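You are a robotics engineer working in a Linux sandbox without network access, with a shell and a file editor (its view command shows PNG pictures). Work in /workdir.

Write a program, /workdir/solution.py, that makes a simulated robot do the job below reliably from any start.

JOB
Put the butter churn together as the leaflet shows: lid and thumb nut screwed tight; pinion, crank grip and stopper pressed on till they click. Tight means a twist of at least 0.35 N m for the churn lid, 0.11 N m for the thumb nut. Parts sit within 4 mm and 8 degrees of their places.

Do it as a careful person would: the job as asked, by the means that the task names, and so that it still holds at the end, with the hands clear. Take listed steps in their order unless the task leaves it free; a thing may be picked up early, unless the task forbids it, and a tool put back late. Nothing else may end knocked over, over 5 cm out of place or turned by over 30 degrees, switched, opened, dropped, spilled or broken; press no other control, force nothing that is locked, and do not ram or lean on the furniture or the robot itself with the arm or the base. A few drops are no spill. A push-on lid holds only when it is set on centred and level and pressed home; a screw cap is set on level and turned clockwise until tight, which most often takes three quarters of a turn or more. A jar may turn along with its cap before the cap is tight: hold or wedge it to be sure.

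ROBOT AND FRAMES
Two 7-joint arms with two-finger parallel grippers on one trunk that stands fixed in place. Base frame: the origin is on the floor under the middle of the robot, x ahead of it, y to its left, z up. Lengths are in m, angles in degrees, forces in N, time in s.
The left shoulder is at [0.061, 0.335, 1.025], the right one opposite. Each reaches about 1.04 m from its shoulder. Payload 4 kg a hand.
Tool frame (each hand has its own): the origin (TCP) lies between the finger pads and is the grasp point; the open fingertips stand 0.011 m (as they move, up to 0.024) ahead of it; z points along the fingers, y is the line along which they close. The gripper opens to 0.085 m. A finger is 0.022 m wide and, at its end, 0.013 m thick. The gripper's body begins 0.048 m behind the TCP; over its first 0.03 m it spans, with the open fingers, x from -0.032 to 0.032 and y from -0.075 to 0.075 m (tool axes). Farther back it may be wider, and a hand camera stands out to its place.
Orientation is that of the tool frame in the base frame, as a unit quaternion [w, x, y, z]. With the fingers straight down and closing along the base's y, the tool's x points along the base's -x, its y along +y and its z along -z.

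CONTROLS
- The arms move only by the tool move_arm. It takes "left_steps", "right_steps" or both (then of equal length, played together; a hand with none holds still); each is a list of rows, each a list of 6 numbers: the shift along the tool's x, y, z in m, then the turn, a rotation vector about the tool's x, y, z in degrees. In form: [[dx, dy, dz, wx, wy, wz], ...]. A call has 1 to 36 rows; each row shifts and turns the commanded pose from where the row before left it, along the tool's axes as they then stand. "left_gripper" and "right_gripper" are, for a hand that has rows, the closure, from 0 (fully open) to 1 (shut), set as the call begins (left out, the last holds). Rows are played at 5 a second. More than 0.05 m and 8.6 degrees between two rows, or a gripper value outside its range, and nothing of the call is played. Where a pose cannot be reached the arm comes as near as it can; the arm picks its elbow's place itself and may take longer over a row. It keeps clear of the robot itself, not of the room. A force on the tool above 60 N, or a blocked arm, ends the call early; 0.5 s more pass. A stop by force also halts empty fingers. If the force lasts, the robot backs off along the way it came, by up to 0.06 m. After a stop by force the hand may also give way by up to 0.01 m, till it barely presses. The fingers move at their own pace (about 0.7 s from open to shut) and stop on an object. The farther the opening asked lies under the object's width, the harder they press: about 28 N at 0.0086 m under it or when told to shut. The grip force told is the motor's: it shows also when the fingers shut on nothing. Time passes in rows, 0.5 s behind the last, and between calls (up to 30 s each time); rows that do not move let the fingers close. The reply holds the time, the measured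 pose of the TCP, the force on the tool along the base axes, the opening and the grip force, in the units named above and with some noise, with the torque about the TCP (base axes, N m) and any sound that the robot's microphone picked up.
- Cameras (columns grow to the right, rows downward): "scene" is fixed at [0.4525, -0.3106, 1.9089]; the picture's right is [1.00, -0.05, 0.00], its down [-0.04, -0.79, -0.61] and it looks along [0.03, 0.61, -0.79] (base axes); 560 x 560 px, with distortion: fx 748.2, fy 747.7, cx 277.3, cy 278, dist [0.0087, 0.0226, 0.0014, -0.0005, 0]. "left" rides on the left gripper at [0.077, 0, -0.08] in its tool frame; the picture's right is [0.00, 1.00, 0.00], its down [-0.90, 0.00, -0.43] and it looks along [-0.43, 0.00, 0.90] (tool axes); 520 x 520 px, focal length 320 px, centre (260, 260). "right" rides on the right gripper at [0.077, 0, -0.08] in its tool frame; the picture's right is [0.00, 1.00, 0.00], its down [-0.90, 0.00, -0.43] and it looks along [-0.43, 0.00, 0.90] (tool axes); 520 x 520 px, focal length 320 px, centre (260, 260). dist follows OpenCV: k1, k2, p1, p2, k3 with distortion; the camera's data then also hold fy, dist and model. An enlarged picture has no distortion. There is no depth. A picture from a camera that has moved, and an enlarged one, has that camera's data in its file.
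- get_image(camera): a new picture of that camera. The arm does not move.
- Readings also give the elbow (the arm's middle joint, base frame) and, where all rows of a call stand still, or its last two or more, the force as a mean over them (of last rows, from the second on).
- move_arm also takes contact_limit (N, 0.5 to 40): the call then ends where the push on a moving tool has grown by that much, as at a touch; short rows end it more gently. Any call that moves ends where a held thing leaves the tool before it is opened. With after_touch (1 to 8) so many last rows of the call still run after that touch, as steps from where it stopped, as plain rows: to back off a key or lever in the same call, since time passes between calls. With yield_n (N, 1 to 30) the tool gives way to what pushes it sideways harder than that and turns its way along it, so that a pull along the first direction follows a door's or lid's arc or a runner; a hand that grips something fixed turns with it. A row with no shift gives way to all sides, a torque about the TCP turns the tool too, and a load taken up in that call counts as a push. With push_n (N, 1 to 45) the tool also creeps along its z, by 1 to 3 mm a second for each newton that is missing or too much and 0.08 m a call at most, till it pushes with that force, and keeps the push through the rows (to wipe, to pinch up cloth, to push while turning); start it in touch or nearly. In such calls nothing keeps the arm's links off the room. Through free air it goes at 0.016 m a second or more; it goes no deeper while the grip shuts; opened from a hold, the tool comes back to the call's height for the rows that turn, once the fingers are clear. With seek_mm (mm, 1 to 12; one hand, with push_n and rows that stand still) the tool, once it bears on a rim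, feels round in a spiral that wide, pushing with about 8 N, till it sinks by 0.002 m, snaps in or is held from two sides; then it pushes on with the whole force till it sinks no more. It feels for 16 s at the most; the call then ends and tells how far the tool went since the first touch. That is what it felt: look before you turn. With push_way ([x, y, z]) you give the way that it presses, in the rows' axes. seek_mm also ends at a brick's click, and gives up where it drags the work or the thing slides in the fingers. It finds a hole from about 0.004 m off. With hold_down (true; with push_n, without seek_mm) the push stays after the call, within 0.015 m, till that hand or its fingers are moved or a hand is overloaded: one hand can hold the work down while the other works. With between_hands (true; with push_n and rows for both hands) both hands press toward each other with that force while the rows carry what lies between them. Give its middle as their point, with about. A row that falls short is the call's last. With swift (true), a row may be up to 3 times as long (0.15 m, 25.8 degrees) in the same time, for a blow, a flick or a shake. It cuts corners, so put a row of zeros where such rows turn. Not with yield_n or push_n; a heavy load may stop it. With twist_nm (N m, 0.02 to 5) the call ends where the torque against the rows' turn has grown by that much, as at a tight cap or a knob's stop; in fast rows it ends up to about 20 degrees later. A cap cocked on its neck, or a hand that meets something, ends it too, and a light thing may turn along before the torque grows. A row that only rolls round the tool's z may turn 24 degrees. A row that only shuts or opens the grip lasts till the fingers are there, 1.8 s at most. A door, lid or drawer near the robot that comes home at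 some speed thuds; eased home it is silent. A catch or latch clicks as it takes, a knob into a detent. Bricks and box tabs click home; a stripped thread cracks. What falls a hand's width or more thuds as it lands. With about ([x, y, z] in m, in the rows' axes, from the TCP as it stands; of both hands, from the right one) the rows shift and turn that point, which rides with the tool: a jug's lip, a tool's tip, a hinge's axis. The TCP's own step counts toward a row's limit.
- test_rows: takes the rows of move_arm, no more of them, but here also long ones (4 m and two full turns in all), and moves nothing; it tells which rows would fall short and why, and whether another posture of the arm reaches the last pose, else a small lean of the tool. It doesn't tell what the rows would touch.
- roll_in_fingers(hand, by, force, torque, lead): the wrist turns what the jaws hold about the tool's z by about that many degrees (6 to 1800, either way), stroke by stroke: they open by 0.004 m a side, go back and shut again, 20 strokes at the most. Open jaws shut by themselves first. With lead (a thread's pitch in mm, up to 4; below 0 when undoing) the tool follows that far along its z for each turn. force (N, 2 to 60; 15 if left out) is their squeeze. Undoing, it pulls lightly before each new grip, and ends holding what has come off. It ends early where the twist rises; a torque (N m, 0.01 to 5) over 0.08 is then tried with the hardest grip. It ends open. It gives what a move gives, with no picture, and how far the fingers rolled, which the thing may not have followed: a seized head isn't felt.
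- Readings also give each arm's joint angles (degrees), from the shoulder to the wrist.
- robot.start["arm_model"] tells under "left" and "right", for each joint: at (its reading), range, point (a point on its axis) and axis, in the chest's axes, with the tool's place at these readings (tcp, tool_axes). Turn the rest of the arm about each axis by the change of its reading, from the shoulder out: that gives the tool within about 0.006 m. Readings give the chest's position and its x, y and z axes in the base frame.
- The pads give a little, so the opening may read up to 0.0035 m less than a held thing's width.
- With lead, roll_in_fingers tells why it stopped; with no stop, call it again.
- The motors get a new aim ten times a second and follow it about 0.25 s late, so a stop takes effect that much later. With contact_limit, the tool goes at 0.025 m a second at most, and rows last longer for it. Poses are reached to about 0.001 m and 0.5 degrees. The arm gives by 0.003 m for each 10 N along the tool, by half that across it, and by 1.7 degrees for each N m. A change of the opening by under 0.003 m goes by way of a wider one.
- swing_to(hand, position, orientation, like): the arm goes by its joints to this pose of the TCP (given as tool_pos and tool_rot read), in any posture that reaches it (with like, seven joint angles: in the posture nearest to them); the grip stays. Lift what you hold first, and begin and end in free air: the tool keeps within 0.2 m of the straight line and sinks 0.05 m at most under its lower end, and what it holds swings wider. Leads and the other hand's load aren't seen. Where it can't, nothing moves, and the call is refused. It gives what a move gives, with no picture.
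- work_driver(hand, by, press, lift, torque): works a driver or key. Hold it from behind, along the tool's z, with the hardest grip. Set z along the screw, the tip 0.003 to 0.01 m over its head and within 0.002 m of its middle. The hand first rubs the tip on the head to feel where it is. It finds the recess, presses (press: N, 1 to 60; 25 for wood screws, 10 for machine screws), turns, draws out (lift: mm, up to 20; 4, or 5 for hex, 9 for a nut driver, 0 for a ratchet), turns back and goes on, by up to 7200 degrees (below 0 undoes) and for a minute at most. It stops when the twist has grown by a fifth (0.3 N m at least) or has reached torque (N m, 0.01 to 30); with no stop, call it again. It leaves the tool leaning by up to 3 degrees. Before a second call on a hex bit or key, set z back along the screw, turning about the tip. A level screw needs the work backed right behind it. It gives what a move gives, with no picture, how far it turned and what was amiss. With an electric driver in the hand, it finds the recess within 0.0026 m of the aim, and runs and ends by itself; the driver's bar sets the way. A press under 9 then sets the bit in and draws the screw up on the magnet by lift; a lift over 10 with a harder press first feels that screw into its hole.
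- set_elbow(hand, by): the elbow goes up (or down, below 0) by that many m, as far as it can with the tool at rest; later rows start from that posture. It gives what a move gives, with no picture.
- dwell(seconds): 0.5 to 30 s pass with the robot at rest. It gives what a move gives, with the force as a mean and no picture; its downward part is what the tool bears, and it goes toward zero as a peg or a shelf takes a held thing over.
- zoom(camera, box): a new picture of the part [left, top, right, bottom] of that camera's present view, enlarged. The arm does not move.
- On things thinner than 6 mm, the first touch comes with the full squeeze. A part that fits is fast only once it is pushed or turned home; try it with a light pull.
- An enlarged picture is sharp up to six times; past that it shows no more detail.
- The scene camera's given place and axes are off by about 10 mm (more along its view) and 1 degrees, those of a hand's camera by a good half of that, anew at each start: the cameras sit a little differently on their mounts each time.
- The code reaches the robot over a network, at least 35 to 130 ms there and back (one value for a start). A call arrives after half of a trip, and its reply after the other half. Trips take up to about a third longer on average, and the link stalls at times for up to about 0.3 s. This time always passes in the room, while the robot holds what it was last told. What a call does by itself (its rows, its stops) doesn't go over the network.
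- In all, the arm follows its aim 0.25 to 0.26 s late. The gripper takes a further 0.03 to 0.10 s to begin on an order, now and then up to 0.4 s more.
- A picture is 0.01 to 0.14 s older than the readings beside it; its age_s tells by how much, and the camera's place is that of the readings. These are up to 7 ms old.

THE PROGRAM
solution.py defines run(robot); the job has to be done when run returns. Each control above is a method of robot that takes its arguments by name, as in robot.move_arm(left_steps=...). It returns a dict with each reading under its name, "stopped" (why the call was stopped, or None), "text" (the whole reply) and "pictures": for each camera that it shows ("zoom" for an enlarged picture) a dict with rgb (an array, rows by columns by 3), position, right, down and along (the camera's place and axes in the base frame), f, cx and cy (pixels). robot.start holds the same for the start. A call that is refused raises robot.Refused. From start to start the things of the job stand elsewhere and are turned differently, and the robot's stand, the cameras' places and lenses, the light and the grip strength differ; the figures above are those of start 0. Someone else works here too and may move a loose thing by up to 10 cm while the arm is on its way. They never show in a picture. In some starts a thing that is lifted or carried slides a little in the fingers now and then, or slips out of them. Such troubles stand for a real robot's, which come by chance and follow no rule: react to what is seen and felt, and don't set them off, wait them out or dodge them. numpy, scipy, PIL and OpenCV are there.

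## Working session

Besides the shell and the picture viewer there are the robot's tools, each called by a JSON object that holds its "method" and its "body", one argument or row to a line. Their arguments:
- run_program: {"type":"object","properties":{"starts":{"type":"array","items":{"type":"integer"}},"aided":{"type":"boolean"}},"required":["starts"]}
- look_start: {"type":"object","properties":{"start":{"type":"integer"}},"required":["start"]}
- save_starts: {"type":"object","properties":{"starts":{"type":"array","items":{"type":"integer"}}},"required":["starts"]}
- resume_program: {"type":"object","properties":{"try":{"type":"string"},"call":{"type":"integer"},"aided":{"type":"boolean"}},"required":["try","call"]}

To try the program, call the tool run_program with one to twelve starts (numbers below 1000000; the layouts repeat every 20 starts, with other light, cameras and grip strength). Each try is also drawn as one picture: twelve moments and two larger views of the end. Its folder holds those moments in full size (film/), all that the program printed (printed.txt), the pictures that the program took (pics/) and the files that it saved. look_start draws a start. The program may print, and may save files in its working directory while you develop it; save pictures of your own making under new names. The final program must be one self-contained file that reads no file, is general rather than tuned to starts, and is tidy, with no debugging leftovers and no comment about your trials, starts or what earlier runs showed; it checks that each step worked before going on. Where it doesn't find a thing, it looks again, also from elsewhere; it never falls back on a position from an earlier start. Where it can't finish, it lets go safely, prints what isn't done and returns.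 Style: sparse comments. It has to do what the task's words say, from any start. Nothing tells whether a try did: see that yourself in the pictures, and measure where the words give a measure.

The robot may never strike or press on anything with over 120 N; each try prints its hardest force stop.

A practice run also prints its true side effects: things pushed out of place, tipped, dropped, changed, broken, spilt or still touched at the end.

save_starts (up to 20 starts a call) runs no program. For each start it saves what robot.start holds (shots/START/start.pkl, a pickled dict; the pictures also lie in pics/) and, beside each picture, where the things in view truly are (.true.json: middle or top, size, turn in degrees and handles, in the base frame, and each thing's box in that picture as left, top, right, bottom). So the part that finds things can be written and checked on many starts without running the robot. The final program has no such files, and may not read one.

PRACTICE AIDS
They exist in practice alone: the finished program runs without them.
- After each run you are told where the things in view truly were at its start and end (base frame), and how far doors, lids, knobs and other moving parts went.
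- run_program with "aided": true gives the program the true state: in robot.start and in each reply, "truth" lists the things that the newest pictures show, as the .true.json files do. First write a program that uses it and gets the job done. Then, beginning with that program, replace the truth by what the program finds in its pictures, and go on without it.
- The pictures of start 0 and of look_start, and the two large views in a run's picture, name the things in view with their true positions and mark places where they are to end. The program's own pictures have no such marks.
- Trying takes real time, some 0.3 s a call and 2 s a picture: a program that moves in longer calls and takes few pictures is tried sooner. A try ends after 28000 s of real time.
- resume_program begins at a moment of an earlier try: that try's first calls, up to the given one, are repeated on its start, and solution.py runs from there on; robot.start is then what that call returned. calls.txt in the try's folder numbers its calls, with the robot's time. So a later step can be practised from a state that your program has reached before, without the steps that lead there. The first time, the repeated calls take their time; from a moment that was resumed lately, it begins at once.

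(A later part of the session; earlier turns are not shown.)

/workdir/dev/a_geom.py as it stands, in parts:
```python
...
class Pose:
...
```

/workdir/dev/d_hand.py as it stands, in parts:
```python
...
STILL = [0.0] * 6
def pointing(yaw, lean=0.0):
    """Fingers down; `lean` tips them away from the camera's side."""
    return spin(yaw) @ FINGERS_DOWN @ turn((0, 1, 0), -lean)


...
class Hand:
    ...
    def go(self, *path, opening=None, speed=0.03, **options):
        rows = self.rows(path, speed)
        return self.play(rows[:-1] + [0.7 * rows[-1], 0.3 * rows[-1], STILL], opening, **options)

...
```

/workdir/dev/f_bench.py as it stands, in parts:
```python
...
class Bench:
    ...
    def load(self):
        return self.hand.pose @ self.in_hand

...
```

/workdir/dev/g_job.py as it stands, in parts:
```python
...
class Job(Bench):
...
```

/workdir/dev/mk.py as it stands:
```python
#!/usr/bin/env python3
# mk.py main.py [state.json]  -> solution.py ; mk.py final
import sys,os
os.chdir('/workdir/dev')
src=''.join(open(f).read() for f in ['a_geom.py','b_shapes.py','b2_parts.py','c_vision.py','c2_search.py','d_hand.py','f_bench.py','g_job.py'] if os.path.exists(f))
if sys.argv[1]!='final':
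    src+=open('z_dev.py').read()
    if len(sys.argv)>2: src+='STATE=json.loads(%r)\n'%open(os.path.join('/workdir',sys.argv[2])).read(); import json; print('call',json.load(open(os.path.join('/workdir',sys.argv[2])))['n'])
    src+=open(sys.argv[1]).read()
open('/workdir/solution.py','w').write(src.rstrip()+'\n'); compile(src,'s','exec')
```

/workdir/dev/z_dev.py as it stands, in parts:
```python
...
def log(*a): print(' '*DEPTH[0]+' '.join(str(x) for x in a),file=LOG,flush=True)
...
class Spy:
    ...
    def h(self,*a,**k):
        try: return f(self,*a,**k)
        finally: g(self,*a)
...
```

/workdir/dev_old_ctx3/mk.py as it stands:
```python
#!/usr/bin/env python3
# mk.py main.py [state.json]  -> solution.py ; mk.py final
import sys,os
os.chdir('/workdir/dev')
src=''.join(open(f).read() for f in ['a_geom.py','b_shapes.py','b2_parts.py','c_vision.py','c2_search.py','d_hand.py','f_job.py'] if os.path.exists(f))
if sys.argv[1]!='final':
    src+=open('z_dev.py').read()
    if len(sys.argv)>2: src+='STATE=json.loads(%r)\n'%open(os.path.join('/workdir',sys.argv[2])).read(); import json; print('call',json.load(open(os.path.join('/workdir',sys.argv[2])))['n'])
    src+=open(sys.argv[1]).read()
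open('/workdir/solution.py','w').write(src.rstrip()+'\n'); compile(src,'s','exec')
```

```bash
cd /workdir; cat dev/g_job.py; cat dev/lg.sh; cat dev/ov.py; ls runs | tail -5; ls runs/022*
```

```text
# ----------------------------------------------------------------- the job

class Job(Bench):
    surveyed = False

    def seat(self, name):
        host, place, _ = SEATS[name]
        return self.at[host] @ Pose(np.multiply(place, MM))

    def yaws_for(self, name):
        """The lid and the crank are to end pointing away from the handle, the gear's teeth between the pinion's."""
        if name == "gear":
            phase = wrap(self.at["lid"].yaw - self.at["pinion"].yaw, 36) / 36
            return (np.arange(26) + phase - 0.5) * 360 / 26
        return {"lid": [-6], "crank": [18]}.get(name, range(0, 360, 10))

    def on_seat(self, name):
        off = self.seat(name).inv() @ self.at[name]
        low, high = -0.009 if name in SCREWED else -0.004, 0.006 if name in PRESSED else 0.003
        turned = name == "crank" and abs(wrap(off.yaw - self.yaws_for(name)[0])) > 15
        return np.hypot(*off.p[:2]) < 0.003 and low < off.p[2] < high and off.tilt < 9 and not turned

    # ---- looking at the churn

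    def sight_churn(self, name, swing):
        fit = locate(self.picture_of(name), SHAPES[name], [self.at[name]], 0.012, ON_TABLE, swing)
        if fit.score < GOOD:
            self.forget(name)
            self.search(name)
            raise Trouble("the churn is not where it was")
        self.put(name, fit.pose)

    def shaft_tip(self):
        """The dasher leans a little in its bearing."""
        view, shape, foot = self.picture_of("dasher"), SHAPES["dasher"], self.seat("dasher").p
        guess = Pose(foot, spin(self.at["dasher"].yaw))
        leaning = [guess.turned(turn(spin(b)[:, 0], a), foot) for a in (0.7, 1.4) for b in range(0, 360, 45)]
        fit = best(refine([view], shape, pose, (0.3, 0.3, 0.3, 0.7, 0.7, 8), hinge=(0, 0, 0.012))
                   for pose in [guess] + leaning)
        self.at["dasher"] = fit.pose
        return fit.pose(UP * shape.height)

    def sight_on_seat(self, name, swing, heights=(0,)):
        """The best fit of a part on its seat, or that much above it; the crank droops on its post."""
        seat = self.seat(name)
        if name in self.at:
            seat = seat @ Pose(R=spin(self.at[name].yaw - seat.yaw))
        view, guesses = self.picture_of(name, seat), [seat.raised(h) for h in heights]
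        if name == "crank":
            droop = turn((0, 1, 0), 1.5 if "nut" in self.churn else 5)
            guesses, swing = [seat @ Pose(R=spin(a) @ droop) for a in np.arange(-swing, swing + 1, 2)], 0
        return locate(view, SHAPES[name], guesses, 0.003, (1, 1, 1.5, 0.5, 0.5, 5), swing)

    def find(self, name):
        """A part that fell near the churn may have landed on its seat."""
        seat, fit = self.seat(name), Fit(None, 0.0)
        if np.linalg.norm((self.last_seen.get(name, SHOULDER) - seat.p)[:2]) < 0.05:
            self.travel(above(seat.p, self.table + 0.28), WIDEST)
            fit = self.sight_on_seat(name, 180, (0, 0.003) if name in PRESSED else (0,))
        if fit.score > 0.75 or self.search(name):
            if fit.score < GOOD:
                self.last_seen[name] = seat.p
                raise Trouble("it is nowhere to be seen")
            self.at[name] = fit.pose

    # ---- fitting

    def hover(self, place, host):
        """Bring the held part near `place`, with the camera on the churn, and sight that."""
        top = max(self.at[name](SHAPES[name].skin)[:, 2].max() for name in self.churn)
        tool = self.tool_for(place.at_height(top + 0.025))
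        camera, target = tool @ CAMERA, self.middle(host)
        ray = camera.R @ [0, -0.47 if self.held == "lid" else -0.33, 1]
        self.travel(within_reach(tool.shifted(target - camera.p - ray * (target - camera.p)[2] / ray[2])))
        self.sight_churn(host, 0 if self.held == "lid" else 10)

    def set_on(self, name):
        """Slide the held part onto its seat."""
        hand = self.hand
        places = [(yaw, self.seat(name) @ Pose(R=spin(yaw))) for yaw in self.yaws_for(name)]
        _, yaw, place = self.choose([(0, self.tool_for(place), yaw, place) for yaw, place in places],
                                    hand.opening + 0.012, self.obstacles())
        self.hover(place, "lid" if "lid" in self.churn else "jar")
        if name == "grip":
            self.at["crank"] = self.sight_on_seat("crank", 10).pose
        seat = self.seat(name) @ Pose(R=spin(yaw))
        over = seat.shifted(seat.axis * SEATS[name][2] * MM)
        if name in ("lid", "bush"):
            over.p[:2] = self.shaft_tip()[:2]
        self.check_grip()
        if not self.well_held():
            raise Trouble("it has slid in the fingers")
        hand.heard = ""
        self.travel(self.tool_for(over.raised(0.115 if name == "dasher" else 0.035)))
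        if self.lower(over.raised(0.02 if name == "lid" else 0.006)) or not self.slide_on(seat, over):
            raise Trouble("it does not go on")
        self.seated = True

    def slide_on(self, seat, over):
        """Lower the held part from `over`; whether it came to bear on its seat."""
        hand, sought = self.hand, False
        for _ in range(6):
            entering = self.load.p[2] > over.p[2] - 0.005 > seat.p[2]
            self.lower(*[over.raised(-0.007)] * int(entering), seat.raised(-0.002))
            before = self.load.p[2]
            hand.press(7)
            height = self.load.p[2]
            if "snap" in hand.heard or height < seat.p[2] + 0.002:
                return height > seat.p[2] - 0.004
            if height > before - 0.001:
                if height < over.p[2] - 0.004 or sought:
                    return self.held in PRESSED and height < over.p[2] - 0.004
                hand.press(8, seek_mm=3)
                sought = True
        return False

    def press_home(self):
        for force in (7, 10, 14, 20):
            if "snap" not in self.hand.heard:
                self.hand.press(force)
        self.release()
        if "snap" not in self.hand.heard:
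            raise Trouble("it does not click")

    def regrip_lid(self):
        hand = self.hand
        grasp = hand.pose.turned(spin(180), self.load.p)
        self.release(0.016)
        hand.go(hand.pose.raised(0.085))
        hand.go(*(blend(hand.aim, grasp.raised(0.085), s) for s in (1 / 3, 2 / 3, 1)))
        hand.lift_elbow()
        hand.go(grasp.raised(0.05), speed=0.015)
        hand.go(grasp, speed=0.005, contact_limit=6)
        self.close_on("lid", PARTS["lid"].width)
        self.seated = True

    def screw_lid(self):
        """Pressing down keeps the jar from turning along."""
        hand, seat, snug, strained = self.hand, self.seat("lid"), False, 0
        for _ in range(40):
            room = wrist_turn(hand.aim) + 275
            if room < 5:
                self.regrip_lid()
            elif not snug:
                snug = hand.press(14, hand.clockwise(room, seat.p, 8), twist_nm=0.17)
            else:
                hand.press(25 if strained < 8 else 35, hand.clockwise(4.5, seat.p, 1.5) + [STILL] * 3)
                strained += 1
                if hand.read("wrist_torque")[2] > 0.5:
                    break
        else:
            raise GiveUp("the lid does not get tight")
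        if seat.p[2] - self.load.p[2] < 0.004:
            raise GiveUp("the lid binds on its thread")
        self.release(0.016)
        self.at["lid"] = Pose(self.at["jar"].p + UP * LID_TIGHT, spin(self.at["lid"].yaw))
        self.churn.append("lid")
        self.travel(Pose(self.at["lid"].p + UP * 0.15, pointing(self.at["jar"].yaw)))
        hand.lift_elbow()
        self.at["lid"] = locate(self.picture_of("lid"), SHAPES["lid"], [self.at["lid"]], 0.012, ON_TABLE, 40).pose

    def screw_nut(self):
        """Spin it down, then tighten it while pressing down, which keeps the jar from turning along."""
        hand, seat = self.hand, self.seat("nut")
        for _ in range(8):
            snug = hand.note(self.robot.roll_in_fingers(hand=hand.side, by=1800, force=20, torque=0.07, lead=NUT_PITCH))
            hand.aim = hand.pose
            if snug:
                back = np.clip(-150 - wrist_turn(hand.aim), 0, None)
                hand.go(*(hand.aim.turned(spin(back * s), hand.aim.p) for s in (0.5, 1)))
                hand.set_fingers(0)
                if hand.press(7, hand.clockwise(52, hand.aim.p, 1.5), twist_nm=0.16):
                    break
        else:
            raise GiveUp("the nut does not get tight")
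        self.release()
        hand.go(hand.pose.raised(0.06), speed=0.02)
        self.at["nut"] = self.sight_on_seat("nut", 180, (-NUT_TRAVEL, -NUT_TRAVEL / 2, 0)).pose
        if seat.p[2] - self.at["nut"].p[2] < NUT_TRAVEL / 2:
            raise GiveUp("the nut binds on its thread")
        self.churn.append("nut")
        self.at["crank"] = self.sight_on_seat("crank", 50).pose

    def fasten(self, name):
        """Make the part on its seat fast, let go of it and see that it stays there."""
        if not self.held and name in PRESSED + SCREWED:
            self.take_hold(name)
            self.hand.heard, self.seated = "", True
        if name in SCREWED:
            return self.screw_lid() if name == "lid" else self.screw_nut()
        if self.held:
            self.press_home() if name in PRESSED else self.release(0.022 if name == "dasher" else 0.012)
            self.hand.go(backed(self.hand.pose, 0.06), speed=0.02)
            fit = self.sight_on_seat(name, 20)
            self.at[name] = fit.pose
            if name not in PRESSED and not (fit.score > POOR and self.on_seat(name)):
                self.forget(name)
                self.fallen.add(name)
                raise Trouble("it did not stay on its seat")
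        self.churn.append(name)

    def advance(self, name):
        """Do what comes next for this part."""
        if name not in self.at:
            self.find(name)
        elif self.seated or not self.held and self.on_seat(name):
            self.fasten(name)
        elif not self.held:
            self.pick(name)
        elif self.well_held():
            self.set_on(name)
        else:
            self.put_down()

    def look_round(self):
        self.survey()
        self.travel(above(self.at["jar"].p, self.table + 0.28))
        self.sight_churn("jar", 180)
        self.surveyed = True

    def persist(self, step, done):
        troubles = []
        for _ in range(40):
            if done() or len(troubles) > 9:
                break
            try:
                step()
            except (Trouble, self.robot.Refused) as trouble:
                troubles.append(str(trouble))
                self.awkward.append(self.chosen)
                if isinstance(trouble, Lost):
                    self.lose()
        if not done():
            raise GiveUp(troubles[-1] if troubles else "it cannot be grasped squarely")

    def assemble(self):
        Hand(self.robot, "right").go(PARKED)
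        self.persist(self.look_round, lambda: self.surveyed)
        for name in ORDER:
            self.persist(lambda: self.advance(name), lambda: name in self.churn)

    def withdraw(self):
        """Put down what is held and take the hand clear."""
        for _ in range(4):
            try:
                if self.held:
                    self.put_down()
                return self.travel(CLEAR)
            except Lost:
                self.lose()
            except (Trouble, GiveUp, self.robot.Refused) as trouble:
                print("Withdrawing:", trouble)


def run(robot):
    job = Job(robot)
    try:
        job.assemble()
    except (Trouble, GiveUp, robot.Refused) as reason:
        print(f"Stopped: {reason}. Not fitted:", ", ".join(name for name in ORDER if name not in job.churn))
    else:
        print("The churn is put together.")
    job.withdraw()
#!/bin/bash
# lg.sh RUN from-pattern nlines : compact log view
grep -m1 -A${3:-60} "$2" /workdir/runs/$1*/log.txt | sed 's/ el \[[^]]*\]//; s/move_arm //; s/ q7 [-0-9.]*//; s/the force on the tool changed by as much as was asked.*/TOUCH/; s/(left hand)//; s/steps: //; s/contact_limit/cl/' | grep -v "^ *[<>] \(sight\|check_grip\|release\) *\(True\|[a-z]* [0-9]*\|[a-z]*\|[0-9.]*\)\? *$" | cut -c1-${4:-230}
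#!/usr/bin/env python3
# ov.py run [first last | n,n,n] -> v/a.png overlays of last fits per picture
import sys,pickle,cv2,glob,numpy as np
run=glob.glob('/workdir/runs/'+sys.argv[1]+'*')[0]; S=pickle.load(open(run+'/snap.pkl','rb'))
files=sorted(glob.glob(run+'/pics/*_zoom.png'),key=lambda f:int(f.split('/')[-1].split('_')[0]))
ns=[int(l.split()[0]) for l in open(run+'/calls.txt') if l.split()[-1]=='zoom']
F=dict(zip(ns[::-1],files[::-1])); ns=sorted(F)
if len(sys.argv)>3: ns=[n for n in ns if int(sys.argv[2])<=n<=int(sys.argv[3])]
elif len(sys.argv)>2: ns=[int(x) for x in sys.argv[2].split(',')]
ims=[]
for n in ns:
    im=cv2.imread(F[n]); last={}
    for s in S:
        if s['n']==n and (s['name'] not in last or s['score']>last[s['name']]['score']-0.05): last[s['name']]=s
    for s in last.values():
        for U in s['U']:
            for u in U: cv2.circle(im,(int(round(float(u[0]))),int(round(float(u[1])))),1,(0,255,0),-1)
    cv2.putText(im,f'{n} '+' '.join(f"{k} {s['score']:.2f}" for k,s in last.items()),(5,22),0,0.7,(0,255,255),2)
    ims.append(im)
c=min(len(ims),3 if len(ims)<=6 else 4); sz=520 if len(ims)<=3 else 440 if len(ims)<=6 else 360
ims=[cv2.resize(i,(sz,sz),interpolation=cv2.INTER_AREA) for i in ims]
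while len(ims)%c: ims.append(ims[0]*0)
cv2.imwrite('/workdir/v/a.png',np.vstack([np.hstack(ims[i:i+c]) for i in range(0,len(ims),c)]))
021_start16
021_start7
021_start8
021_start9
022_start2
calls.txt
film
film.png
log.txt
pics
printed.txt
snap.pkl
solution.py
state_cal.json
```

```bash
cd /workdir; dev/lg.sh 022 "> set_on lid" 130 200
```

```text
> set_on lid
 #108 t250.1 {17} (573.3,404.1,975.6 yaw -67.6 tilt 0.3) F [0.3, -0.3, -1.6] Tz -0.01 w 0.03
 locate jar Fit(545.3,475.4,737.4 yaw -62.3 tilt 0.0) s=0.45
 > shaft_tip
 < shaft_tip [0.5462 0.4745 0.9059] 
 grip lid s=0.64 skew 0.2 (-0.2,0.6,-44.5 yaw -0.2 tilt 0.2) True
 #112 t254.2 {7} (545.7,474.4,971.2 yaw -68.1 tilt 0.3) F [1.4, 0.0, -1.7] Tz -0.01 w 0.03
 #113 t255.8 {5, cl: 6} (546.2,474.6,956.3 yaw -68.1 tilt 0.3) F [-0.1, 0.6, -1.3] Tz 0.02 w 0.03
 > slide_on (545.3,475.4,855.9 yaw -68.3 tilt 0.0) (546.2,474.5,891.9 yaw -68.3 tilt 0.0)
  #114 t259.3 {15, cl: 6} (544.9,474.1,902.3 yaw -68.2 tilt 0.5) F [0.5, -0.5, 0.5] Tz 0.0 w 0.03 stopped in row 15 : TOUCH
  #115 t260.9 {5, push_n: 7.0} (544.9,474.1,902.3 yaw -68.2 tilt 0.5) F [-0.9, -1.2, 4.8] Tz 0.03 w 0.03
 < slide_on True 
> fasten lid
 #116 t266.5 {24, push_n: 14.0, twist_nm: 0.17} (545.5,472.5,898.4 yaw 101.2 tilt 0.2) F [-4.5, -3.9, 12.1] Tz 0.07 w 0.03
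 #117 t268.5 {1, gripper: 0.459} (545.5,472.4,898.4 yaw 101.2 tilt 0.2) F [-0.6, -0.1, 0.4] Tz 0.0 w 0.0468
 #118 t270.1 {5} (545.2,474.7,976.2 yaw 101.2 tilt 0.3) F [1.1, -0.8, -0.4] Tz 0.02 w 0.0468
 #119 t271.1 {2} (545.2,474.8,975.9 yaw 101.2 tilt 0.2) F [0.6, -0.4, -0.1] Tz -0.02 w 0.0468
 #120 t272.0 {2} (545.2,474.8,976.0 yaw 101.2 tilt 0.2) F [0.2, -0.6, 0.3] Tz -0.02 w 0.0468
 #121 t273.0 {2} (545.2,474.8,976.0 yaw 101.2 tilt 0.2) F [0.4, -0.7, -0.5] Tz -0.02 w 0.0468
 #122 t278.8 {26} (544.5,472.7,983.5 yaw -79.0 tilt 0.2) F [0.1, -0.1, -0.2] Tz 0.0 w 0.0468
 #123 t279.6 set_elbow {hand: left, by: 0.15} (544.6,472.7,983.4 yaw -79.1 tilt 0.2) F [0.7, 0.6, 0.0] Tz 0.01 w 0.0468 left hand out of reach, approached as far as the arm can: row 1
 #124 t281.2 {5} (544.3,472.3,947.8 yaw -78.6 tilt 0.3) F [-0.5, 0.1, -0.1] Tz 0.0 w 0.0468
 #125 t284.1 {12, cl: 6} (544.4,472.4,898.2 yaw -78.6 tilt 0.3) F [-0.3, 0.4, 0.6] Tz 0.03 w 0.0468
 #126 t285.1 {1, gripper: 1.0} (545.1,472.3,898.6 yaw -78.6 tilt 0.4) F [2.7, 0.6, -0.2] Tz -0.04 w 0.0301
 #127 t290.1 {23, push_n: 14.0, twist_nm: 0.17} (544.7,475.2,893.9 yaw 119.1 tilt 0.0) F [0.6, -0.7, 0.8] Tz -0.14 w 0.0292 stopped in row 22 : the torque grew by the amount asked; the commanded pose 
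 #128 t291.8 {6, push_n: 25.0} (545.0,474.7,893.8 yaw 115.3 tilt 0.0) F [-6.5, -1.2, 26.2] Tz 0.21 w 0.0289
 #129 t293.6 {6, push_n: 25.0} (545.1,474.7,893.7 yaw 111.1 tilt 0.1) F [-6.5, -2.2, 25.7] Tz 0.43 w 0.0289
 #130 t295.4 {6, push_n: 25.0} (545.3,474.9,893.7 yaw 106.8 tilt 0.2) F [-6.6, -1.4, 25.4] Tz 0.43 w 0.0289
 #131 t297.1 {6, push_n: 25.0} (545.7,475.1,893.6 yaw 102.5 tilt 0.3) F [-5.4, -0.8, 25.0] Tz 0.54 w 0.0289
 #132 t298.9 {1, gripper: 0.472} (545.7,475.1,893.6 yaw 102.5 tilt 0.2) F [0.4, 1.0, 0.2] Tz 0.01 w 0.0449
 #133 t306.2 {33} (544.6,475.3,984.8 yaw -63.1 tilt 0.1) F [-0.4, -0.1, -0.3] Tz 0.02 w 0.0449
 #134 t307.1 {2} (544.6,475.3,984.8 yaw -63.1 tilt 0.1) F [-0.1, 0.0, 0.5] Tz 0.02 w 0.0449
 #135 t308.1 {2} (544.6,475.3,984.8 yaw -63.1 tilt 0.1) F [0.1, 0.2, -0.7] Tz -0.01 w 0.0449
 #136 t309.1 {2} (544.6,475.3,984.8 yaw -63.1 tilt 0.1) F [0.0, 0.1, -0.7] Tz 0.02 w 0.0449
 #137 t309.9 set_elbow {hand: left, by: 0.15} (544.6,475.3,984.8 yaw -63.1 tilt 0.1) F [0.1, 0.2, -0.6] Tz -0.02 w 0.0449 left hand out of reach, approached as far as the arm can: row 1
 locate lid Fit(546.0,476.8,850.4 yaw -62.5 tilt 0.0) s=0.53
 TRUTH churn jar [0.534, 0.5, 0.802] -64.0 tilt 0 [0.74, 0.865]
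 TRUTH churn lid [0.546, 0.476, 0.896] -62.0 tilt 0 [0.853, 0.938]
> pick bush
 #139 t315.8 {13, gripper: 0.426} (375.2,423.7,837.9 yaw -20.0 tilt 0.3) F [-0.2, 0.6, 0.4] Tz 0.02 w 0.0489
 AT bush (375.5,424.7,740.4 yaw 0.0 tilt 0.0) mid [0.3755 0.4247 0.7504]
 TRUTH shaft bush [0.375, 0.423, 0.75] 69.0 tilt 0 [0.74, 0.76]
 #141 t317.7 {3, cl: 6} (375.8,423.8,817.5 yaw -20.0 tilt 0.3) F [-0.1, 0.4, 0.4] Tz 0.05 w 0.0489
 #142 t320.4 {11, cl: 6} (375.1,423.9,777.6 yaw -20.0 tilt 0.2) F [-0.2, -0.5, 0.8] Tz -0.01 w 0.0489
 #143 t321.6 {1, gripper: 1.0} (376.0,424.1,777.3 yaw -20.0 tilt 0.2) F [0.2, -0.5, -0.1] Tz -0.01 w 0.0267
 #144 t323.2 {5} (375.9,423.7,807.4 yaw -20.0 tilt 0.2) F [0.4, -0.6, -0.4] Tz -0.04 w 0.0267
 grip bush s=0.82 skew 0.2 (0.2,0.4,-36.9 yaw 20.0 tilt 0.2) True
> set_on bush
 #146 t327.7 {18} (561.7,425.8,998.1 yaw -72.2 tilt 0.4) F [0.2, -0.7, 0.0] Tz -0.01 w 0.0267
 locate lid Fit(545.8,477.5,850.4 yaw -62.4 tilt 0.0) s=0.53
 > shaft_tip
 < shaft_tip [0.5448 0.4781 0.9059] 
 grip bush s=0.88 skew 0.3 (0.4,0.4,-37.2 yaw 20.0 tilt 0.3) True
 #150 t332.9 {6} (544.8,478.6,979.7 yaw -72.2 tilt 0.4) F [-0.9, -0.1, 0.0] Tz -0.01 w 0.0267
 #151 t335.1 {8, cl: 6} (544.8,478.4,948.9 yaw -72.2 tilt 0.4) F [0.0, 0.1, -0.4] Tz 0.01 w 0.0267
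 > slide_on (545.8,477.5,871.1 yaw -52.4 tilt 0.0) (544.8,478.1,906.1 yaw -52.4 tilt 0.0)
  #152 t336.2 {12, cl: 6} (544.1,478.9,946.0 yaw -72.2 tilt 0.4) F [0.9, -0.4, 0.4] Tz 0.01 w 0.0267 stopped in row 3 : TOUCH
  #153 t337.8 {5, push_n: 7.0} (545.0,479.2,946.0 yaw -72.2 tilt 0.6) F [0.1, -0.2, 6.4] Tz 0.0 w 0.0267
  #154 t354.5 {5, push_n: 8.0, seek_mm: 3} (547.1,477.3,945.6 yaw -73.0 tilt 0.6) F [-0.1, 0.3, 7.5] Tz 0.01 w 0.0267 the left tool went since the first touch: [0.0021, -0.0019, -0.0002]
  #155 t356.1 {12, cl: 6} (542.7,480.6,935.6 yaw -72.5 tilt 0.4) F [-0.6, 2.6, 1.1] Tz 0.02 w 0.0267 stopped in row 5 : TOUCH
  #156 t357.7 {5, push_n: 7.0} (543.1,480.5,935.3 yaw -72.3 tilt 0.4) F [-0.4, 3.9, 7.5] Tz 0.0 w 0.0267
 < slide_on False 
! set_on Trouble('it does not go on')
> set_on bush
 #157 t364.7 {31} (512.6,517.5,993.6 yaw 127.5 tilt 0.6) F [0.4, -0.6, -0.5] Tz -0.01 w 0.0267
 #158 t365.7 {2} (512.5,517.5,993.5 yaw 127.5 tilt 0.6) F [-0.7, 0.1, -0.3] Tz -0.01 w 0.0267
 #159 t366.7 {2} (512.5,517.5,993.5 yaw 127.5 tilt 0.5) F [-0.2, 0.2, 0.0] Tz 0.04 w 0.0267
 #160 t367.6 {2} (512.5,517.5,993.5 yaw 127.5 tilt 0.6) F [-0.7, 1.7, -0.3] Tz -0.02 w 0.0267
 locate lid Fit(544.9,478.1,850.4 yaw -62.4 tilt 0.0) s=0.43
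 > shaft_tip
 < shaft_tip [0.5471 0.473  0.9059] 
 grip bush s=0.80 skew 29.0 (7.3,0.5,-34.2 yaw 22.6 tilt 29.0) False
! set_on Trouble('it has slid in the fingers')
> put_down
 #164 t381.7 {36} (423.6,585.0,851.4 yaw -29.7 tilt 20.7) F [0.3, -0.4, 0.1] Tz 0.01 w 0.0267
 #165 t384.5 {11} (403.7,600.0,814.4 yaw 15.1 tilt 25.4) F [-0.4, -0.6, -0.2] Tz 0.0 w 0.0267
 #166 t387.3 {11, cl: 3} (403.6,599.8,775.3 yaw 15.1 tilt 24.9) F [0.2, -0.2, 0.0] Tz 0.02 w 0.0267 stopped in row 11 : TOUCH
 #167 t388.2 {1, gripper: 0.451} (403.6,599.8,775.2 yaw 15.1 tilt 24.9) F [-0.5, 0.3, 0.2] Tz 0.01 w 0.0467
> pick bush
 #168 t390.0 {5} (429.9,607.1,835.4 yaw 15.1 tilt 24.9) F [0.0, -0.3, 0.8] Tz 0.04 w 0.0472
 #169 t392.4 {9, gripper: 0.426} (395.6,597.6,836.3 yaw 0.2 tilt 0.3) F [0.4, 0.4, 0.0] Tz 0.0 w 0.0489
 AT bush (402.9,601.4,740.4 yaw 0.0 tilt 0.0) mid [0.4029 0.6014 0.7504]
 TRUTH shaft bush [0.403, 0.6, 0.75] 104.0 tilt 0 [0.74, 0.76]
 #171 t395.9 {3, cl: 6} (403.1,602.2,816.6 yaw 0.2 tilt 0.3) F [-0.2, -0.7, -0.3] Tz -0.03 w 0.0489
 #172 t398.4 {10, cl: 6} (402.7,601.1,776.8 yaw -0.2 tilt 0.2) F [-0.2, -0.4, -0.2] Tz 0.01 w 0.0489
 #173 t399.6 {1, gripper: 1.0} (402.8,601.1,776.9 yaw -0.2 tilt 0.1) F [0.4, 0.1, 0.0] Tz 0.0 w 0.0258
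 #174 t401.1 {5} (403.0,600.9,807.4 yaw -0.2 tilt 0.1) F [0.1, 0.6, -0.2] Tz -0.03 w 0.0258
 grip bush s=0.86 skew 0.1 (-0.0,0.5,-37.0 yaw 0.2 tilt 0.1) True
> set_on bush
 #176 t405.9 {19} (560.8,426.2,997.6 yaw -72.5 tilt 0.2) F [1.3, -0.8, -0.3] Tz -0.01 w 0.0258
 locate lid Fit(546.1,477.4,850.4 yaw -62.6 tilt 0.0) s=0.53
 > shaft_tip
 < shaft_tip [0.5456 0.4715 0.9059] 
 grip bush s=0.86 skew 0.3 (0.2,0.5,-37.2 yaw 0.2 tilt 0.3) True
 #180 t410.6 {5} (544.6,471.2,978.1 yaw -73.0 tilt 0.5) F [-0.1, 0.4, -0.1] Tz 0.01 w 0.0258
 #181 t412.7 {8, cl: 6} (545.1,471.4,949.5 yaw -73.0 tilt 0.5) F [0.1, -0.1, -0.5] Tz -0.02 w 0.0258
 > slide_on (546.1,477.4,871.1 yaw -72.6 tilt 0.0) (545.6,471.5,906.1 yaw -72.6 tilt 0.0)
  #182 t415.8 {12, cl: 6} (545.4,476.3,910.4 yaw -72.8 tilt 0.2) F [0.2, -1.6, 0.3] Tz 0.0 w 0.0258 stopped in row 12 : TOUCH
  #183 t417.4 {5, push_n: 7.0} (545.4,476.3,910.4 yaw -72.8 tilt 0.1) F [-0.9, -0.9, 7.7] Tz 0.03 w 0.0258
 < slide_on False 
! set_on Trouble('it does not go on')
> set_on bush
 #184 t425.5 {36} (529.4,530.1,993.3 yaw 107.4 tilt 0.5) F [0.1, 0.7, -0.1] Tz 0.01 w 0.0258
 #185 t426.4 {2} (529.4,530.1,993.3 yaw 107.4 tilt 0.5) F [0.8, -1.3, -0.4] Tz -0.01 w 0.0258
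 #186 t427.4 {2} (529.4,530.1,993.3 yaw 107.4 tilt 0.5) F [0.7, -0.7, -0.2] Tz 0.0 w 0.0258
 #187 t428.4 {2} (529.4,530.1,993.3 yaw 107.4 tilt 0.5) F [0.2, -0.2, -0.1] Tz -0.02 w 0.0258
 locate lid Fit(544.9,477.4,850.5 yaw -62.7 tilt 0.0) s=0.49
 > shaft_tip
 < shaft_tip [0.5445 0.4798 0.9059] 
 grip bush s=0.84 skew 0.6 (0.4,0.5,-37.4 yaw 0.2 tilt 0.6) True
 #191 t433.7 {7} (544.9,479.9,978.5 yaw 106.9 tilt 0.8) F [-0.3, 0.9, 0.3] Tz -0.01 w 0.0258
 #192 t435.9 {8, cl: 6} (545.3,480.3,949.7 yaw 106.9 tilt 0.8) F [-0.4, 0.0, -0.6] Tz 0.01 w 0.0258
 > slide_on (544.9,477.4,871.2 yaw 107.3 tilt 0.0) (544.5,479.8,906.2 yaw 107.3 tilt 0.0)
  #193 t437.1 {12, cl: 6} (545.0,480.4,946.0 yaw 106.9 tilt 0.8) F [0.7, 0.7, 0.2] Tz 0.0 w 0.0258 stopped in row 3 : TOUCH
  #194 t438.7 {5, push_n: 7.0} (545.5,479.8,945.8 yaw 106.9 tilt 0.9) F [-0.4, -0.8, 8.3] Tz 0.01 w 0.0258
  #195 t455.4 {5, push_n: 8.0, seek_mm: 3} (544.0,477.7,945.6 yaw 106.3 tilt 0.6) F [-0.6, -0.6, 7.0] Tz 0.0 w 0.0258 the left tool went since the first touch: [-0.0015, -0.0021, -0.0001]
  #196 t456.5 {11, cl: 6} (544.3,478.2,945.5 yaw 106.5 tilt 0.8) F [0.0, 0.5, 0.3] Tz 0.0 w 0.0255 stopped in row 3 : TOUCH
  #197 t458.1 {5, push_n: 7.0} (545.0,478.3,937.0 yaw 106.5 tilt 0.9) F [-1.4, 0.6, 5.5] Tz 0.0 w 0.0255
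  #198 t459.2 {9, cl: 6} (545.6,479.0,936.6 yaw 106.5 tilt 0.9) F [0.4, 1.4, 0.8] Tz -0.01 w 0.0255 stopped in row 3 : TOUCH
  #199 t460.8 {5, push_n: 7.0} (545.4,478.5,936.5 yaw 106.5 tilt 0.8) F [0.5, 1.6, 6.1] Tz -0.01 w 0.0255
 < slide_on False 
! set_on Trouble('it does not go on')
> set_on bush
 #200 t467.8 {31} (531.8,423.4,993.8 yaw -102.5 tilt 0.5) F [0.6, 0.4, 0.3] Tz 0.02 w 0.0255
 #201 t468.8 {2} (531.8,423.2,993.8 yaw -102.5 tilt 0.5) F [0.0, -0.2, 0.3] Tz -0.02 w 0.0255
 #202 t469.8 {2} (531.8,423.2,993.9 yaw -102.5 tilt 0.5) F [0.3, 0.2, -0.5] Tz -0.02 w 0.0255
 #203 t470.7 {2} (531.8,423.2,993.9 yaw -102.5 tilt 0.5) F [-0.8, 0.0, 0.5] Tz -0.05 w 0.0255
 locate lid Fit(545.8,477.3,850.5 yaw -62.7 tilt 0.0) s=0.54
 > shaft_tip
 < shaft_tip [0.5481 0.4779 0.9059] 
 grip bush s=0.85 skew 20.9 (-5.5,0.5,-35.0 yaw 0.1 tilt 20.9) False
```

```bash
cd /workdir; dev/ov.py 022 110,148,162,178,189,205; grep -n "TRUTH churn dasher" runs/022*/log.txt | head -20
```

```text
20: TRUTH churn dasher [0.475, 0.668, 0.829] 35.0 tilt 0 [0.748, 0.91]
88: TRUTH churn dasher [0.545, 0.473, 0.828] -32.0 tilt 0 [0.747, 0.909]
```

View /workdir/v/a.png

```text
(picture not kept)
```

```bash
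cd /workdir; dev/lg.sh 022 "> pick dasher" 80 200
```

```text
> pick dasher
 #49 t143.6 {12, gripper: 0.647} (476.1,671.1,963.3 yaw -0.2 tilt 0.3) F [-0.2, -0.2, -0.4] Tz -0.02 w 0.0298
 AT dasher (475.8,670.3,748.4 yaw 34.5 tilt 0.0) mid [0.4758 0.6703 0.8294]
 TRUTH churn dasher [0.475, 0.668, 0.829] 35.0 tilt 0 [0.748, 0.91]
 #51 t146.2 {3, cl: 6} (476.3,670.5,942.2 yaw -0.2 tilt 0.2) F [0.5, -0.4, 0.8] Tz 0.02 w 0.0298
 #52 t148.8 {10, cl: 6} (476.1,670.3,902.8 yaw -0.2 tilt 0.2) F [-0.1, -0.3, 0.2] Tz 0.0 w 0.0298
 #53 t150.0 {1, gripper: 1.0} (476.2,670.0,902.9 yaw -0.2 tilt 0.0) F [-0.3, -0.8, 0.5] Tz 0.01 w 0.008
 #54 t151.6 {5} (476.6,670.4,932.7 yaw -0.1 tilt 0.0) F [-0.2, 0.0, -0.9] Tz 0.0 w 0.008
 grip dasher s=0.62 skew 1.0 (1.0,-0.0,-155.1 yaw 35.2 tilt 1.0) True
> set_on dasher
 #56 t155.8 {17} (581.7,455.2,1042.5 yaw -27.3 tilt 0.8) F [-0.3, 0.4, -0.2] Tz 0.0 w 0.008
 locate jar Fit(545.0,474.7,737.4 yaw -62.5 tilt 0.0) s=0.59
 grip dasher s=0.61 skew 0.9 (0.9,-0.1,-155.3 yaw 34.9 tilt 0.9) True
 #59 t158.2 {5} (545.3,473.5,1038.7 yaw -27.4 tilt 0.6) F [-0.7, -0.1, -0.7] Tz 0.0 w 0.008
 #60 t163.6 {24, cl: 6} (546.3,474.0,928.8 yaw -27.4 tilt 0.6) F [1.1, -0.3, -1.1] Tz 0.02 w 0.008
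 > slide_on (545.0,474.7,743.9 yaw 7.5 tilt 0.0) (545.0,474.7,767.9 yaw 7.5 tilt 0.0)
  #61 t165.8 {9, cl: 6} (546.8,473.6,901.7 yaw -27.4 tilt 0.8) F [-0.7, -1.2, 0.4] Tz 0.0 w 0.008 stopped in row 8 : TOUCH
  #62 t167.4 {5, push_n: 7.0} (547.1,473.6,901.7 yaw -27.4 tilt 0.9) F [-1.0, -1.5, 6.6] Tz -0.01 w 0.008
 < slide_on False 
! set_on Trouble('it does not go on')
> set_on dasher
 #63 t170.6 {13} (584.6,474.9,1038.6 yaw 2.6 tilt 1.1) F [0.7, 0.1, -1.3] Tz 0.0 w 0.008
 #64 t171.6 {2} (584.6,475.0,1038.6 yaw 2.6 tilt 1.1) F [-0.2, 0.4, -1.7] Tz -0.02 w 0.008
 #65 t172.6 {2} (584.6,475.0,1038.6 yaw 2.6 tilt 1.1) F [-0.2, 0.8, -1.7] Tz 0.02 w 0.008
 #66 t173.5 {2} (584.7,475.0,1038.6 yaw 2.6 tilt 1.1) F [0.3, -0.6, -0.5] Tz 0.0 w 0.008
 locate jar Fit(544.9,474.7,737.4 yaw -62.6 tilt 0.0) s=0.57
 grip dasher s=0.66 skew 1.4 (2.8,-0.1,-155.5 yaw 36.2 tilt 1.4) True
 #69 t175.7 {5} (545.5,473.6,1038.1 yaw 1.3 tilt 1.4) F [-0.4, -0.5, -0.4] Tz 0.0 w 0.008
 #70 t181.1 {24, cl: 6} (544.9,474.6,930.7 yaw 1.3 tilt 1.5) F [0.3, -0.5, -0.8] Tz 0.02 w 0.008
 > slide_on (544.9,474.7,743.9 yaw 37.4 tilt 0.0) (544.9,474.7,767.9 yaw 37.4 tilt 0.0)
  #71 t183.5 {9, cl: 6} (546.0,473.8,901.7 yaw 1.1 tilt 1.2) F [0.9, -0.1, 0.9] Tz -0.02 w 0.008 stopped in row 9 : TOUCH
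  #72 t185.1 {5, push_n: 7.0} (546.9,473.9,901.7 yaw 1.1 tilt 1.4) F [-1.1, -1.4, 5.2] Tz -0.03 w 0.008
 < slide_on False 
! set_on Trouble('it does not go on')
> set_on dasher
 #73 t189.5 {19} (572.2,441.9,1039.4 yaw -48.9 tilt 1.4) F [1.1, 0.3, -0.8] Tz 0.03 w 0.008
 #74 t190.4 {2} (572.2,441.9,1039.4 yaw -48.9 tilt 1.4) F [0.7, 0.4, -0.7] Tz -0.03 w 0.008
 #75 t191.4 {2} (572.2,441.9,1039.4 yaw -48.8 tilt 1.4) F [0.1, -0.6, -0.8] Tz -0.02 w 0.008
 #76 t192.4 {2} (572.2,441.9,1039.4 yaw -48.9 tilt 1.4) F [-1.1, -0.1, -1.2] Tz 0.0 w 0.008
 locate jar Fit(545.0,475.1,737.4 yaw -62.3 tilt 0.0) s=0.62
 grip dasher s=0.61 skew 1.7 (3.8,-0.1,-155.6 yaw 37.4 tilt 1.7) True
 #79 t194.8 {5} (544.6,473.8,1038.4 yaw -49.4 tilt 1.9) F [0.2, -0.3, -0.8] Tz -0.03 w 0.008
 #80 t200.1 {24, cl: 6} (544.8,475.9,928.8 yaw -49.4 tilt 1.9) F [0.7, -0.2, 0.2] Tz -0.01 w 0.008
 > slide_on (545.0,475.1,743.9 yaw -12.3 tilt 0.0) (545.0,475.1,767.9 yaw -12.3 tilt 0.0)
  #81 t201.4 {9, cl: 6} (544.9,474.1,924.7 yaw -49.8 tilt 2.0) F [-0.9, -0.2, 0.3] Tz 0.04 w 0.008 stopped in row 4 : TOUCH
  #82 t203.0 {5, push_n: 7.0} (544.8,473.6,920.0 yaw -49.9 tilt 1.6) F [-0.3, -1.0, -0.1] Tz 0.04 w 0.008
  #83 t204.9 {7, cl: 6} (545.1,473.9,901.7 yaw -49.8 tilt 1.6) F [-0.3, -0.5, 0.7] Tz -0.07 w 0.008 stopped in row 7 : TOUCH
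  #84 t206.4 {5, push_n: 7.0} (545.4,474.0,901.7 yaw -49.8 tilt 1.6) F [-1.4, -0.3, 6.4] Tz 0.0 w 0.008
 < slide_on False 
! set_on Trouble('it does not go on')
> set_on dasher
 #85 t209.5 {12} (558.6,434.2,1038.5 yaw -69.6 tilt 1.6) F [-0.2, 0.2, -0.5] Tz 0.05 w 0.008
 #86 t210.5 {2} (558.6,434.2,1038.6 yaw -69.6 tilt 1.6) F [-0.2, 0.1, -1.3] Tz -0.02 w 0.008
 #87 t211.4 {2} (558.6,434.2,1038.5 yaw -69.6 tilt 1.6) F [-0.5, -0.6, -0.9] Tz 0.01 w 0.008
 #88 t212.4 {2} (558.6,434.2,1038.5 yaw -69.6 tilt 1.6) F [-0.8, -0.4, -1.4] Tz 0.01 w 0.008
 locate jar Fit(545.1,474.8,737.4 yaw -62.2 tilt 0.0) s=0.58
 grip dasher s=0.62 skew 3.0 (6.9,-0.1,-155.5 yaw 40.6 tilt 3.0) True
 #91 t215.1 {6} (545.1,473.3,1039.2 yaw -72.7 tilt 3.2) F [0.6, 0.1, -0.8] Tz -0.01 w 0.008
 #92 t220.4 {24, cl: 6} (545.8,473.3,929.0 yaw -72.7 tilt 3.2) F [-0.2, -0.6, -0.6] Tz 0.0 w 0.008
 > slide_on (545.1,474.8,743.9 yaw -32.2 tilt 0.0) (545.1,474.8,767.9 yaw -32.2 tilt 0.0)
  #93 t222.8 {9, cl: 6} (545.8,472.7,901.6 yaw -72.7 tilt 2.9) F [-0.8, -0.9, 0.2] Tz 0.0 w 0.008 stopped in row 9 : TOUCH
  #94 t224.4 {5, push_n: 7.0} (546.2,472.7,901.5 yaw -72.7 tilt 3.1) F [-2.5, -0.6, 6.8] Tz 0.0 w 0.008
 < slide_on True 
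> fasten dasher
 #95 t226.2 {1, gripper: 0.647} (545.9,472.6,901.5 yaw -72.7 tilt 3.1) F [-0.4, 0.5, -0.5] Tz -0.03 w 0.0298
 #96 t228.0 {6} (546.3,469.7,958.2 yaw -72.7 tilt 3.1) F [-0.1, 0.4, 0.1] Tz -0.04 w 0.0298
 #97 t228.9 {2} (546.2,469.7,957.9 yaw -72.7 tilt 3.1) F [-0.5, -0.1, -0.4] Tz 0.04 w 0.0298
 #98 t229.9 {2} (546.3,469.7,958.0 yaw -72.7 tilt 3.1) F [0.4, -0.9, 0.3] Tz 0.0 w 0.0298
 #99 t230.8 {2} (546.3,469.7,958.0 yaw -72.7 tilt 3.1) F [-0.3, -0.3, 0.6] Tz -0.01 w 0.0298
 locate dasher Fit(546.4,473.5,744.6 yaw -31.7 tilt 0.1) s=0.65
 TRUTH churn jar [0.533, 0.497, 0.802] -62.0 tilt 0 [0.74, 0.865]
 TRUTH churn dasher [0.545, 0.473, 0.828] -32.0 tilt 0 [0.747, 0.909]
> pick lid
 #101 t235.5 {15, gripper: 0.388} (734.0,371.0,843.6 yaw -18.5 tilt 0.3) F [-0.3, -0.6, 0.0] Tz 0.02 w 0.0521
 AT lid (734.3,370.4,740.4 yaw -18.3 tilt 0.0) mid [0.7343 0.3704 0.7829]
 TRUTH churn lid [0.735, 0.368, 0.782] -18.0 tilt 0 [0.74, 0.825]
 #103 t240.5 {3, cl: 6} (734.4,371.0,823.3 yaw -18.6 tilt 0.3) F [0.0, 0.1, -0.1] Tz 0.0 w 0.0521
 #104 t243.1 {10, cl: 6} (734.6,370.1,783.9 yaw -18.1 tilt 0.3) F [0.9, -1.2, -0.5] Tz -0.02 w 0.0521
 #105 t244.2 {1, gripper: 1.0} (734.6,369.9,784.1 yaw -18.1 tilt 0.4) F [-1.4, -0.4, 0.6] Tz -0.01 w 0.03
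 #106 t245.8 {5} (734.6,370.3,814.6 yaw -18.1 tilt 0.3) F [-0.3, -0.8, -1.6] Tz -0.02 w 0.03
 grip lid s=0.64 skew 0.2 (-0.3,0.7,-44.2 yaw -0.3 tilt 0.2) True
```

```bash
cd /workdir; cat > dev/e12.py <<'E'

def run(robot):
    robot=Spy(robot); job=Job(robot); h=job.hand
    h.go(Pose((0.40,0.40,0.86),pointing(0)),opening=0)
    h.go(Pose((0.40,0.40,0.75),pointing(0)),speed=0.005,contact_limit=4)
    def raw(rows,**k):
        r=robot.move_arm(left_steps=rows,**k); log('   TEXT',[l for l in r['text'].split('\n') if 'command' in l or 'push' in l])
    raw([STILL]*5,push_n=20.0)
    raw([STILL]*2); raw([STILL]*2)
    raw([[0,0,-0.002,0,0,0],STILL,STILL]); raw([STILL]*2)
    raw([[0,0,-0.002,0,0,0],STILL,STILL])
    raw([[0,0,-0.02,0,0,0],STILL,STILL]); raw([STILL]*2)
    raw([[0,0,0.005,0,0,0]]*8,contact_limit=4)
    raw([STILL]*5,push_n=20.0)
    raw([STILL]*2,left_gripper=0.8)
    raw([[0,0,-0.02,0,0,0],STILL,STILL]); raw([STILL]*2)
    raw([[0,0,0.005,0,0,0]]*8,contact_limit=4)
    raw([STILL]*5,push_n=20.0)
    raw([STILL]*5,push_n=1.0)
    raw([[0,0,-0.02,0,0,0],STILL,STILL]); raw([STILL]*2)
E
dev/mk.py e12.py; python3 - <<'E'
import json,glob
for f in glob.glob('/workdir/start0/pics/*scene*.json')[:2]: print(f)
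E
grep -h "" runs/022*/printed.txt | head; python3 -c "
import json,glob
f=glob.glob('/workdir/shots/2/pics/*scene*.true.json')[0]
d=json.load(open(f))
for t in (d if isinstance(d,list) else d['things']): print(t['name'],t.get('centre'))"
```

```text
/workdir/start0/pics/000_scene.json
Stopped: it does not go on. Not fitted: bush, pinion, gear, crank, nut, grip, stopper
dasher@62:T it does not go on; dasher@72:T it does not go on; dasher@84:T it does not go on; bush@156:T it does not go on; bush@163:T it has slid in the fingers; bush@183:T it does not go on; bush@199:T it does not go on; bush@206:T it has slid in the fingers; bush@227:T it does not go on; bush@235:T it does not go on; bush@250:T it does not go on; bush@263:T it does not go on; bush@277:T it does not go on
churn jar [0.533, 0.497, 0.802]
churn dasher [0.475, 0.668, 0.829]
shaft bush [0.375, 0.423, 0.75]
drive gear [0.305, 0.639, 0.752]
churn crank [0.527, 0.314, 0.756]
churn lid [0.735, 0.368, 0.782]
pinion gear [0.352, 0.524, 0.75]
thumb nut [0.601, 0.357, 0.751]
crank grip [0.585, 0.256, 0.762]
stopper [0.275, 0.698, 0.754]
dasher block [0.475, 0.668, 0.754]
```

```bash
cd /workdir; sed -i 's/0.40,0.40/0.45,0.37/g' dev/e12.py; dev/mk.py e12.py
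```

```text
(no output)
```

{"method": "run_program", "body": {
  "starts": [2],
  "aided": true
}}

```text
start 2: the program ran to its end; ended at 30 s after 20 calls; force stops 0; side effects: none; picture: runs/023_start2/film.png
truly, at the start (base frame, m): churn jar middle [0.533, 0.497, 0.802], turned -62.0 degrees; churn dasher middle [0.475, 0.668, 0.829], turned 35.0 degrees; shaft bush middle [0.375, 0.423, 0.75], turned 69.0 degrees; drive gear middle [0.305, 0.639, 0.752], turned 49.0 degrees; churn crank middle [0.527, 0.314, 0.756], turned -18.0 degrees; churn lid middle [0.735, 0.368, 0.782], turned -18.0 degrees; pinion gear middle [0.352, 0.524, 0.75], turned 44.0 degrees; thumb nut middle [0.601, 0.357, 0.751], turned 57.0 degrees; crank grip middle [0.585, 0.256, 0.762], turned 69.0 degrees; stopper middle [0.275, 0.698, 0.754], turned 52.0 degrees; dasher block middle [0.475, 0.668, 0.754], turned 35.0 degrees
truly, at the end (base frame, m): churn jar middle [0.533, 0.497, 0.802], turned -62.0 degrees; churn dasher middle [0.475, 0.668, 0.829], turned 35.0 degrees; shaft bush middle [0.375, 0.423, 0.75], turned 69.0 degrees; drive gear middle [0.305, 0.639, 0.752], turned 49.0 degrees; churn crank middle [0.527, 0.314, 0.756], turned -18.0 degrees; churn lid middle [0.735, 0.368, 0.782], turned -18.0 degrees; pinion gear middle [0.352, 0.524, 0.75], turned 44.0 degrees; thumb nut middle [0.601, 0.357, 0.751], turned 57.0 degrees; crank grip middle [0.585, 0.256, 0.762], turned 69.0 degrees; stopper middle [0.275, 0.698, 0.754], turned 52.0 degrees; dasher block middle [0.475, 0.668, 0.754], turned 35.0 degrees; churn leaflet middle [0.826, 0.624, 0.873], turned -35.0 degrees
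```

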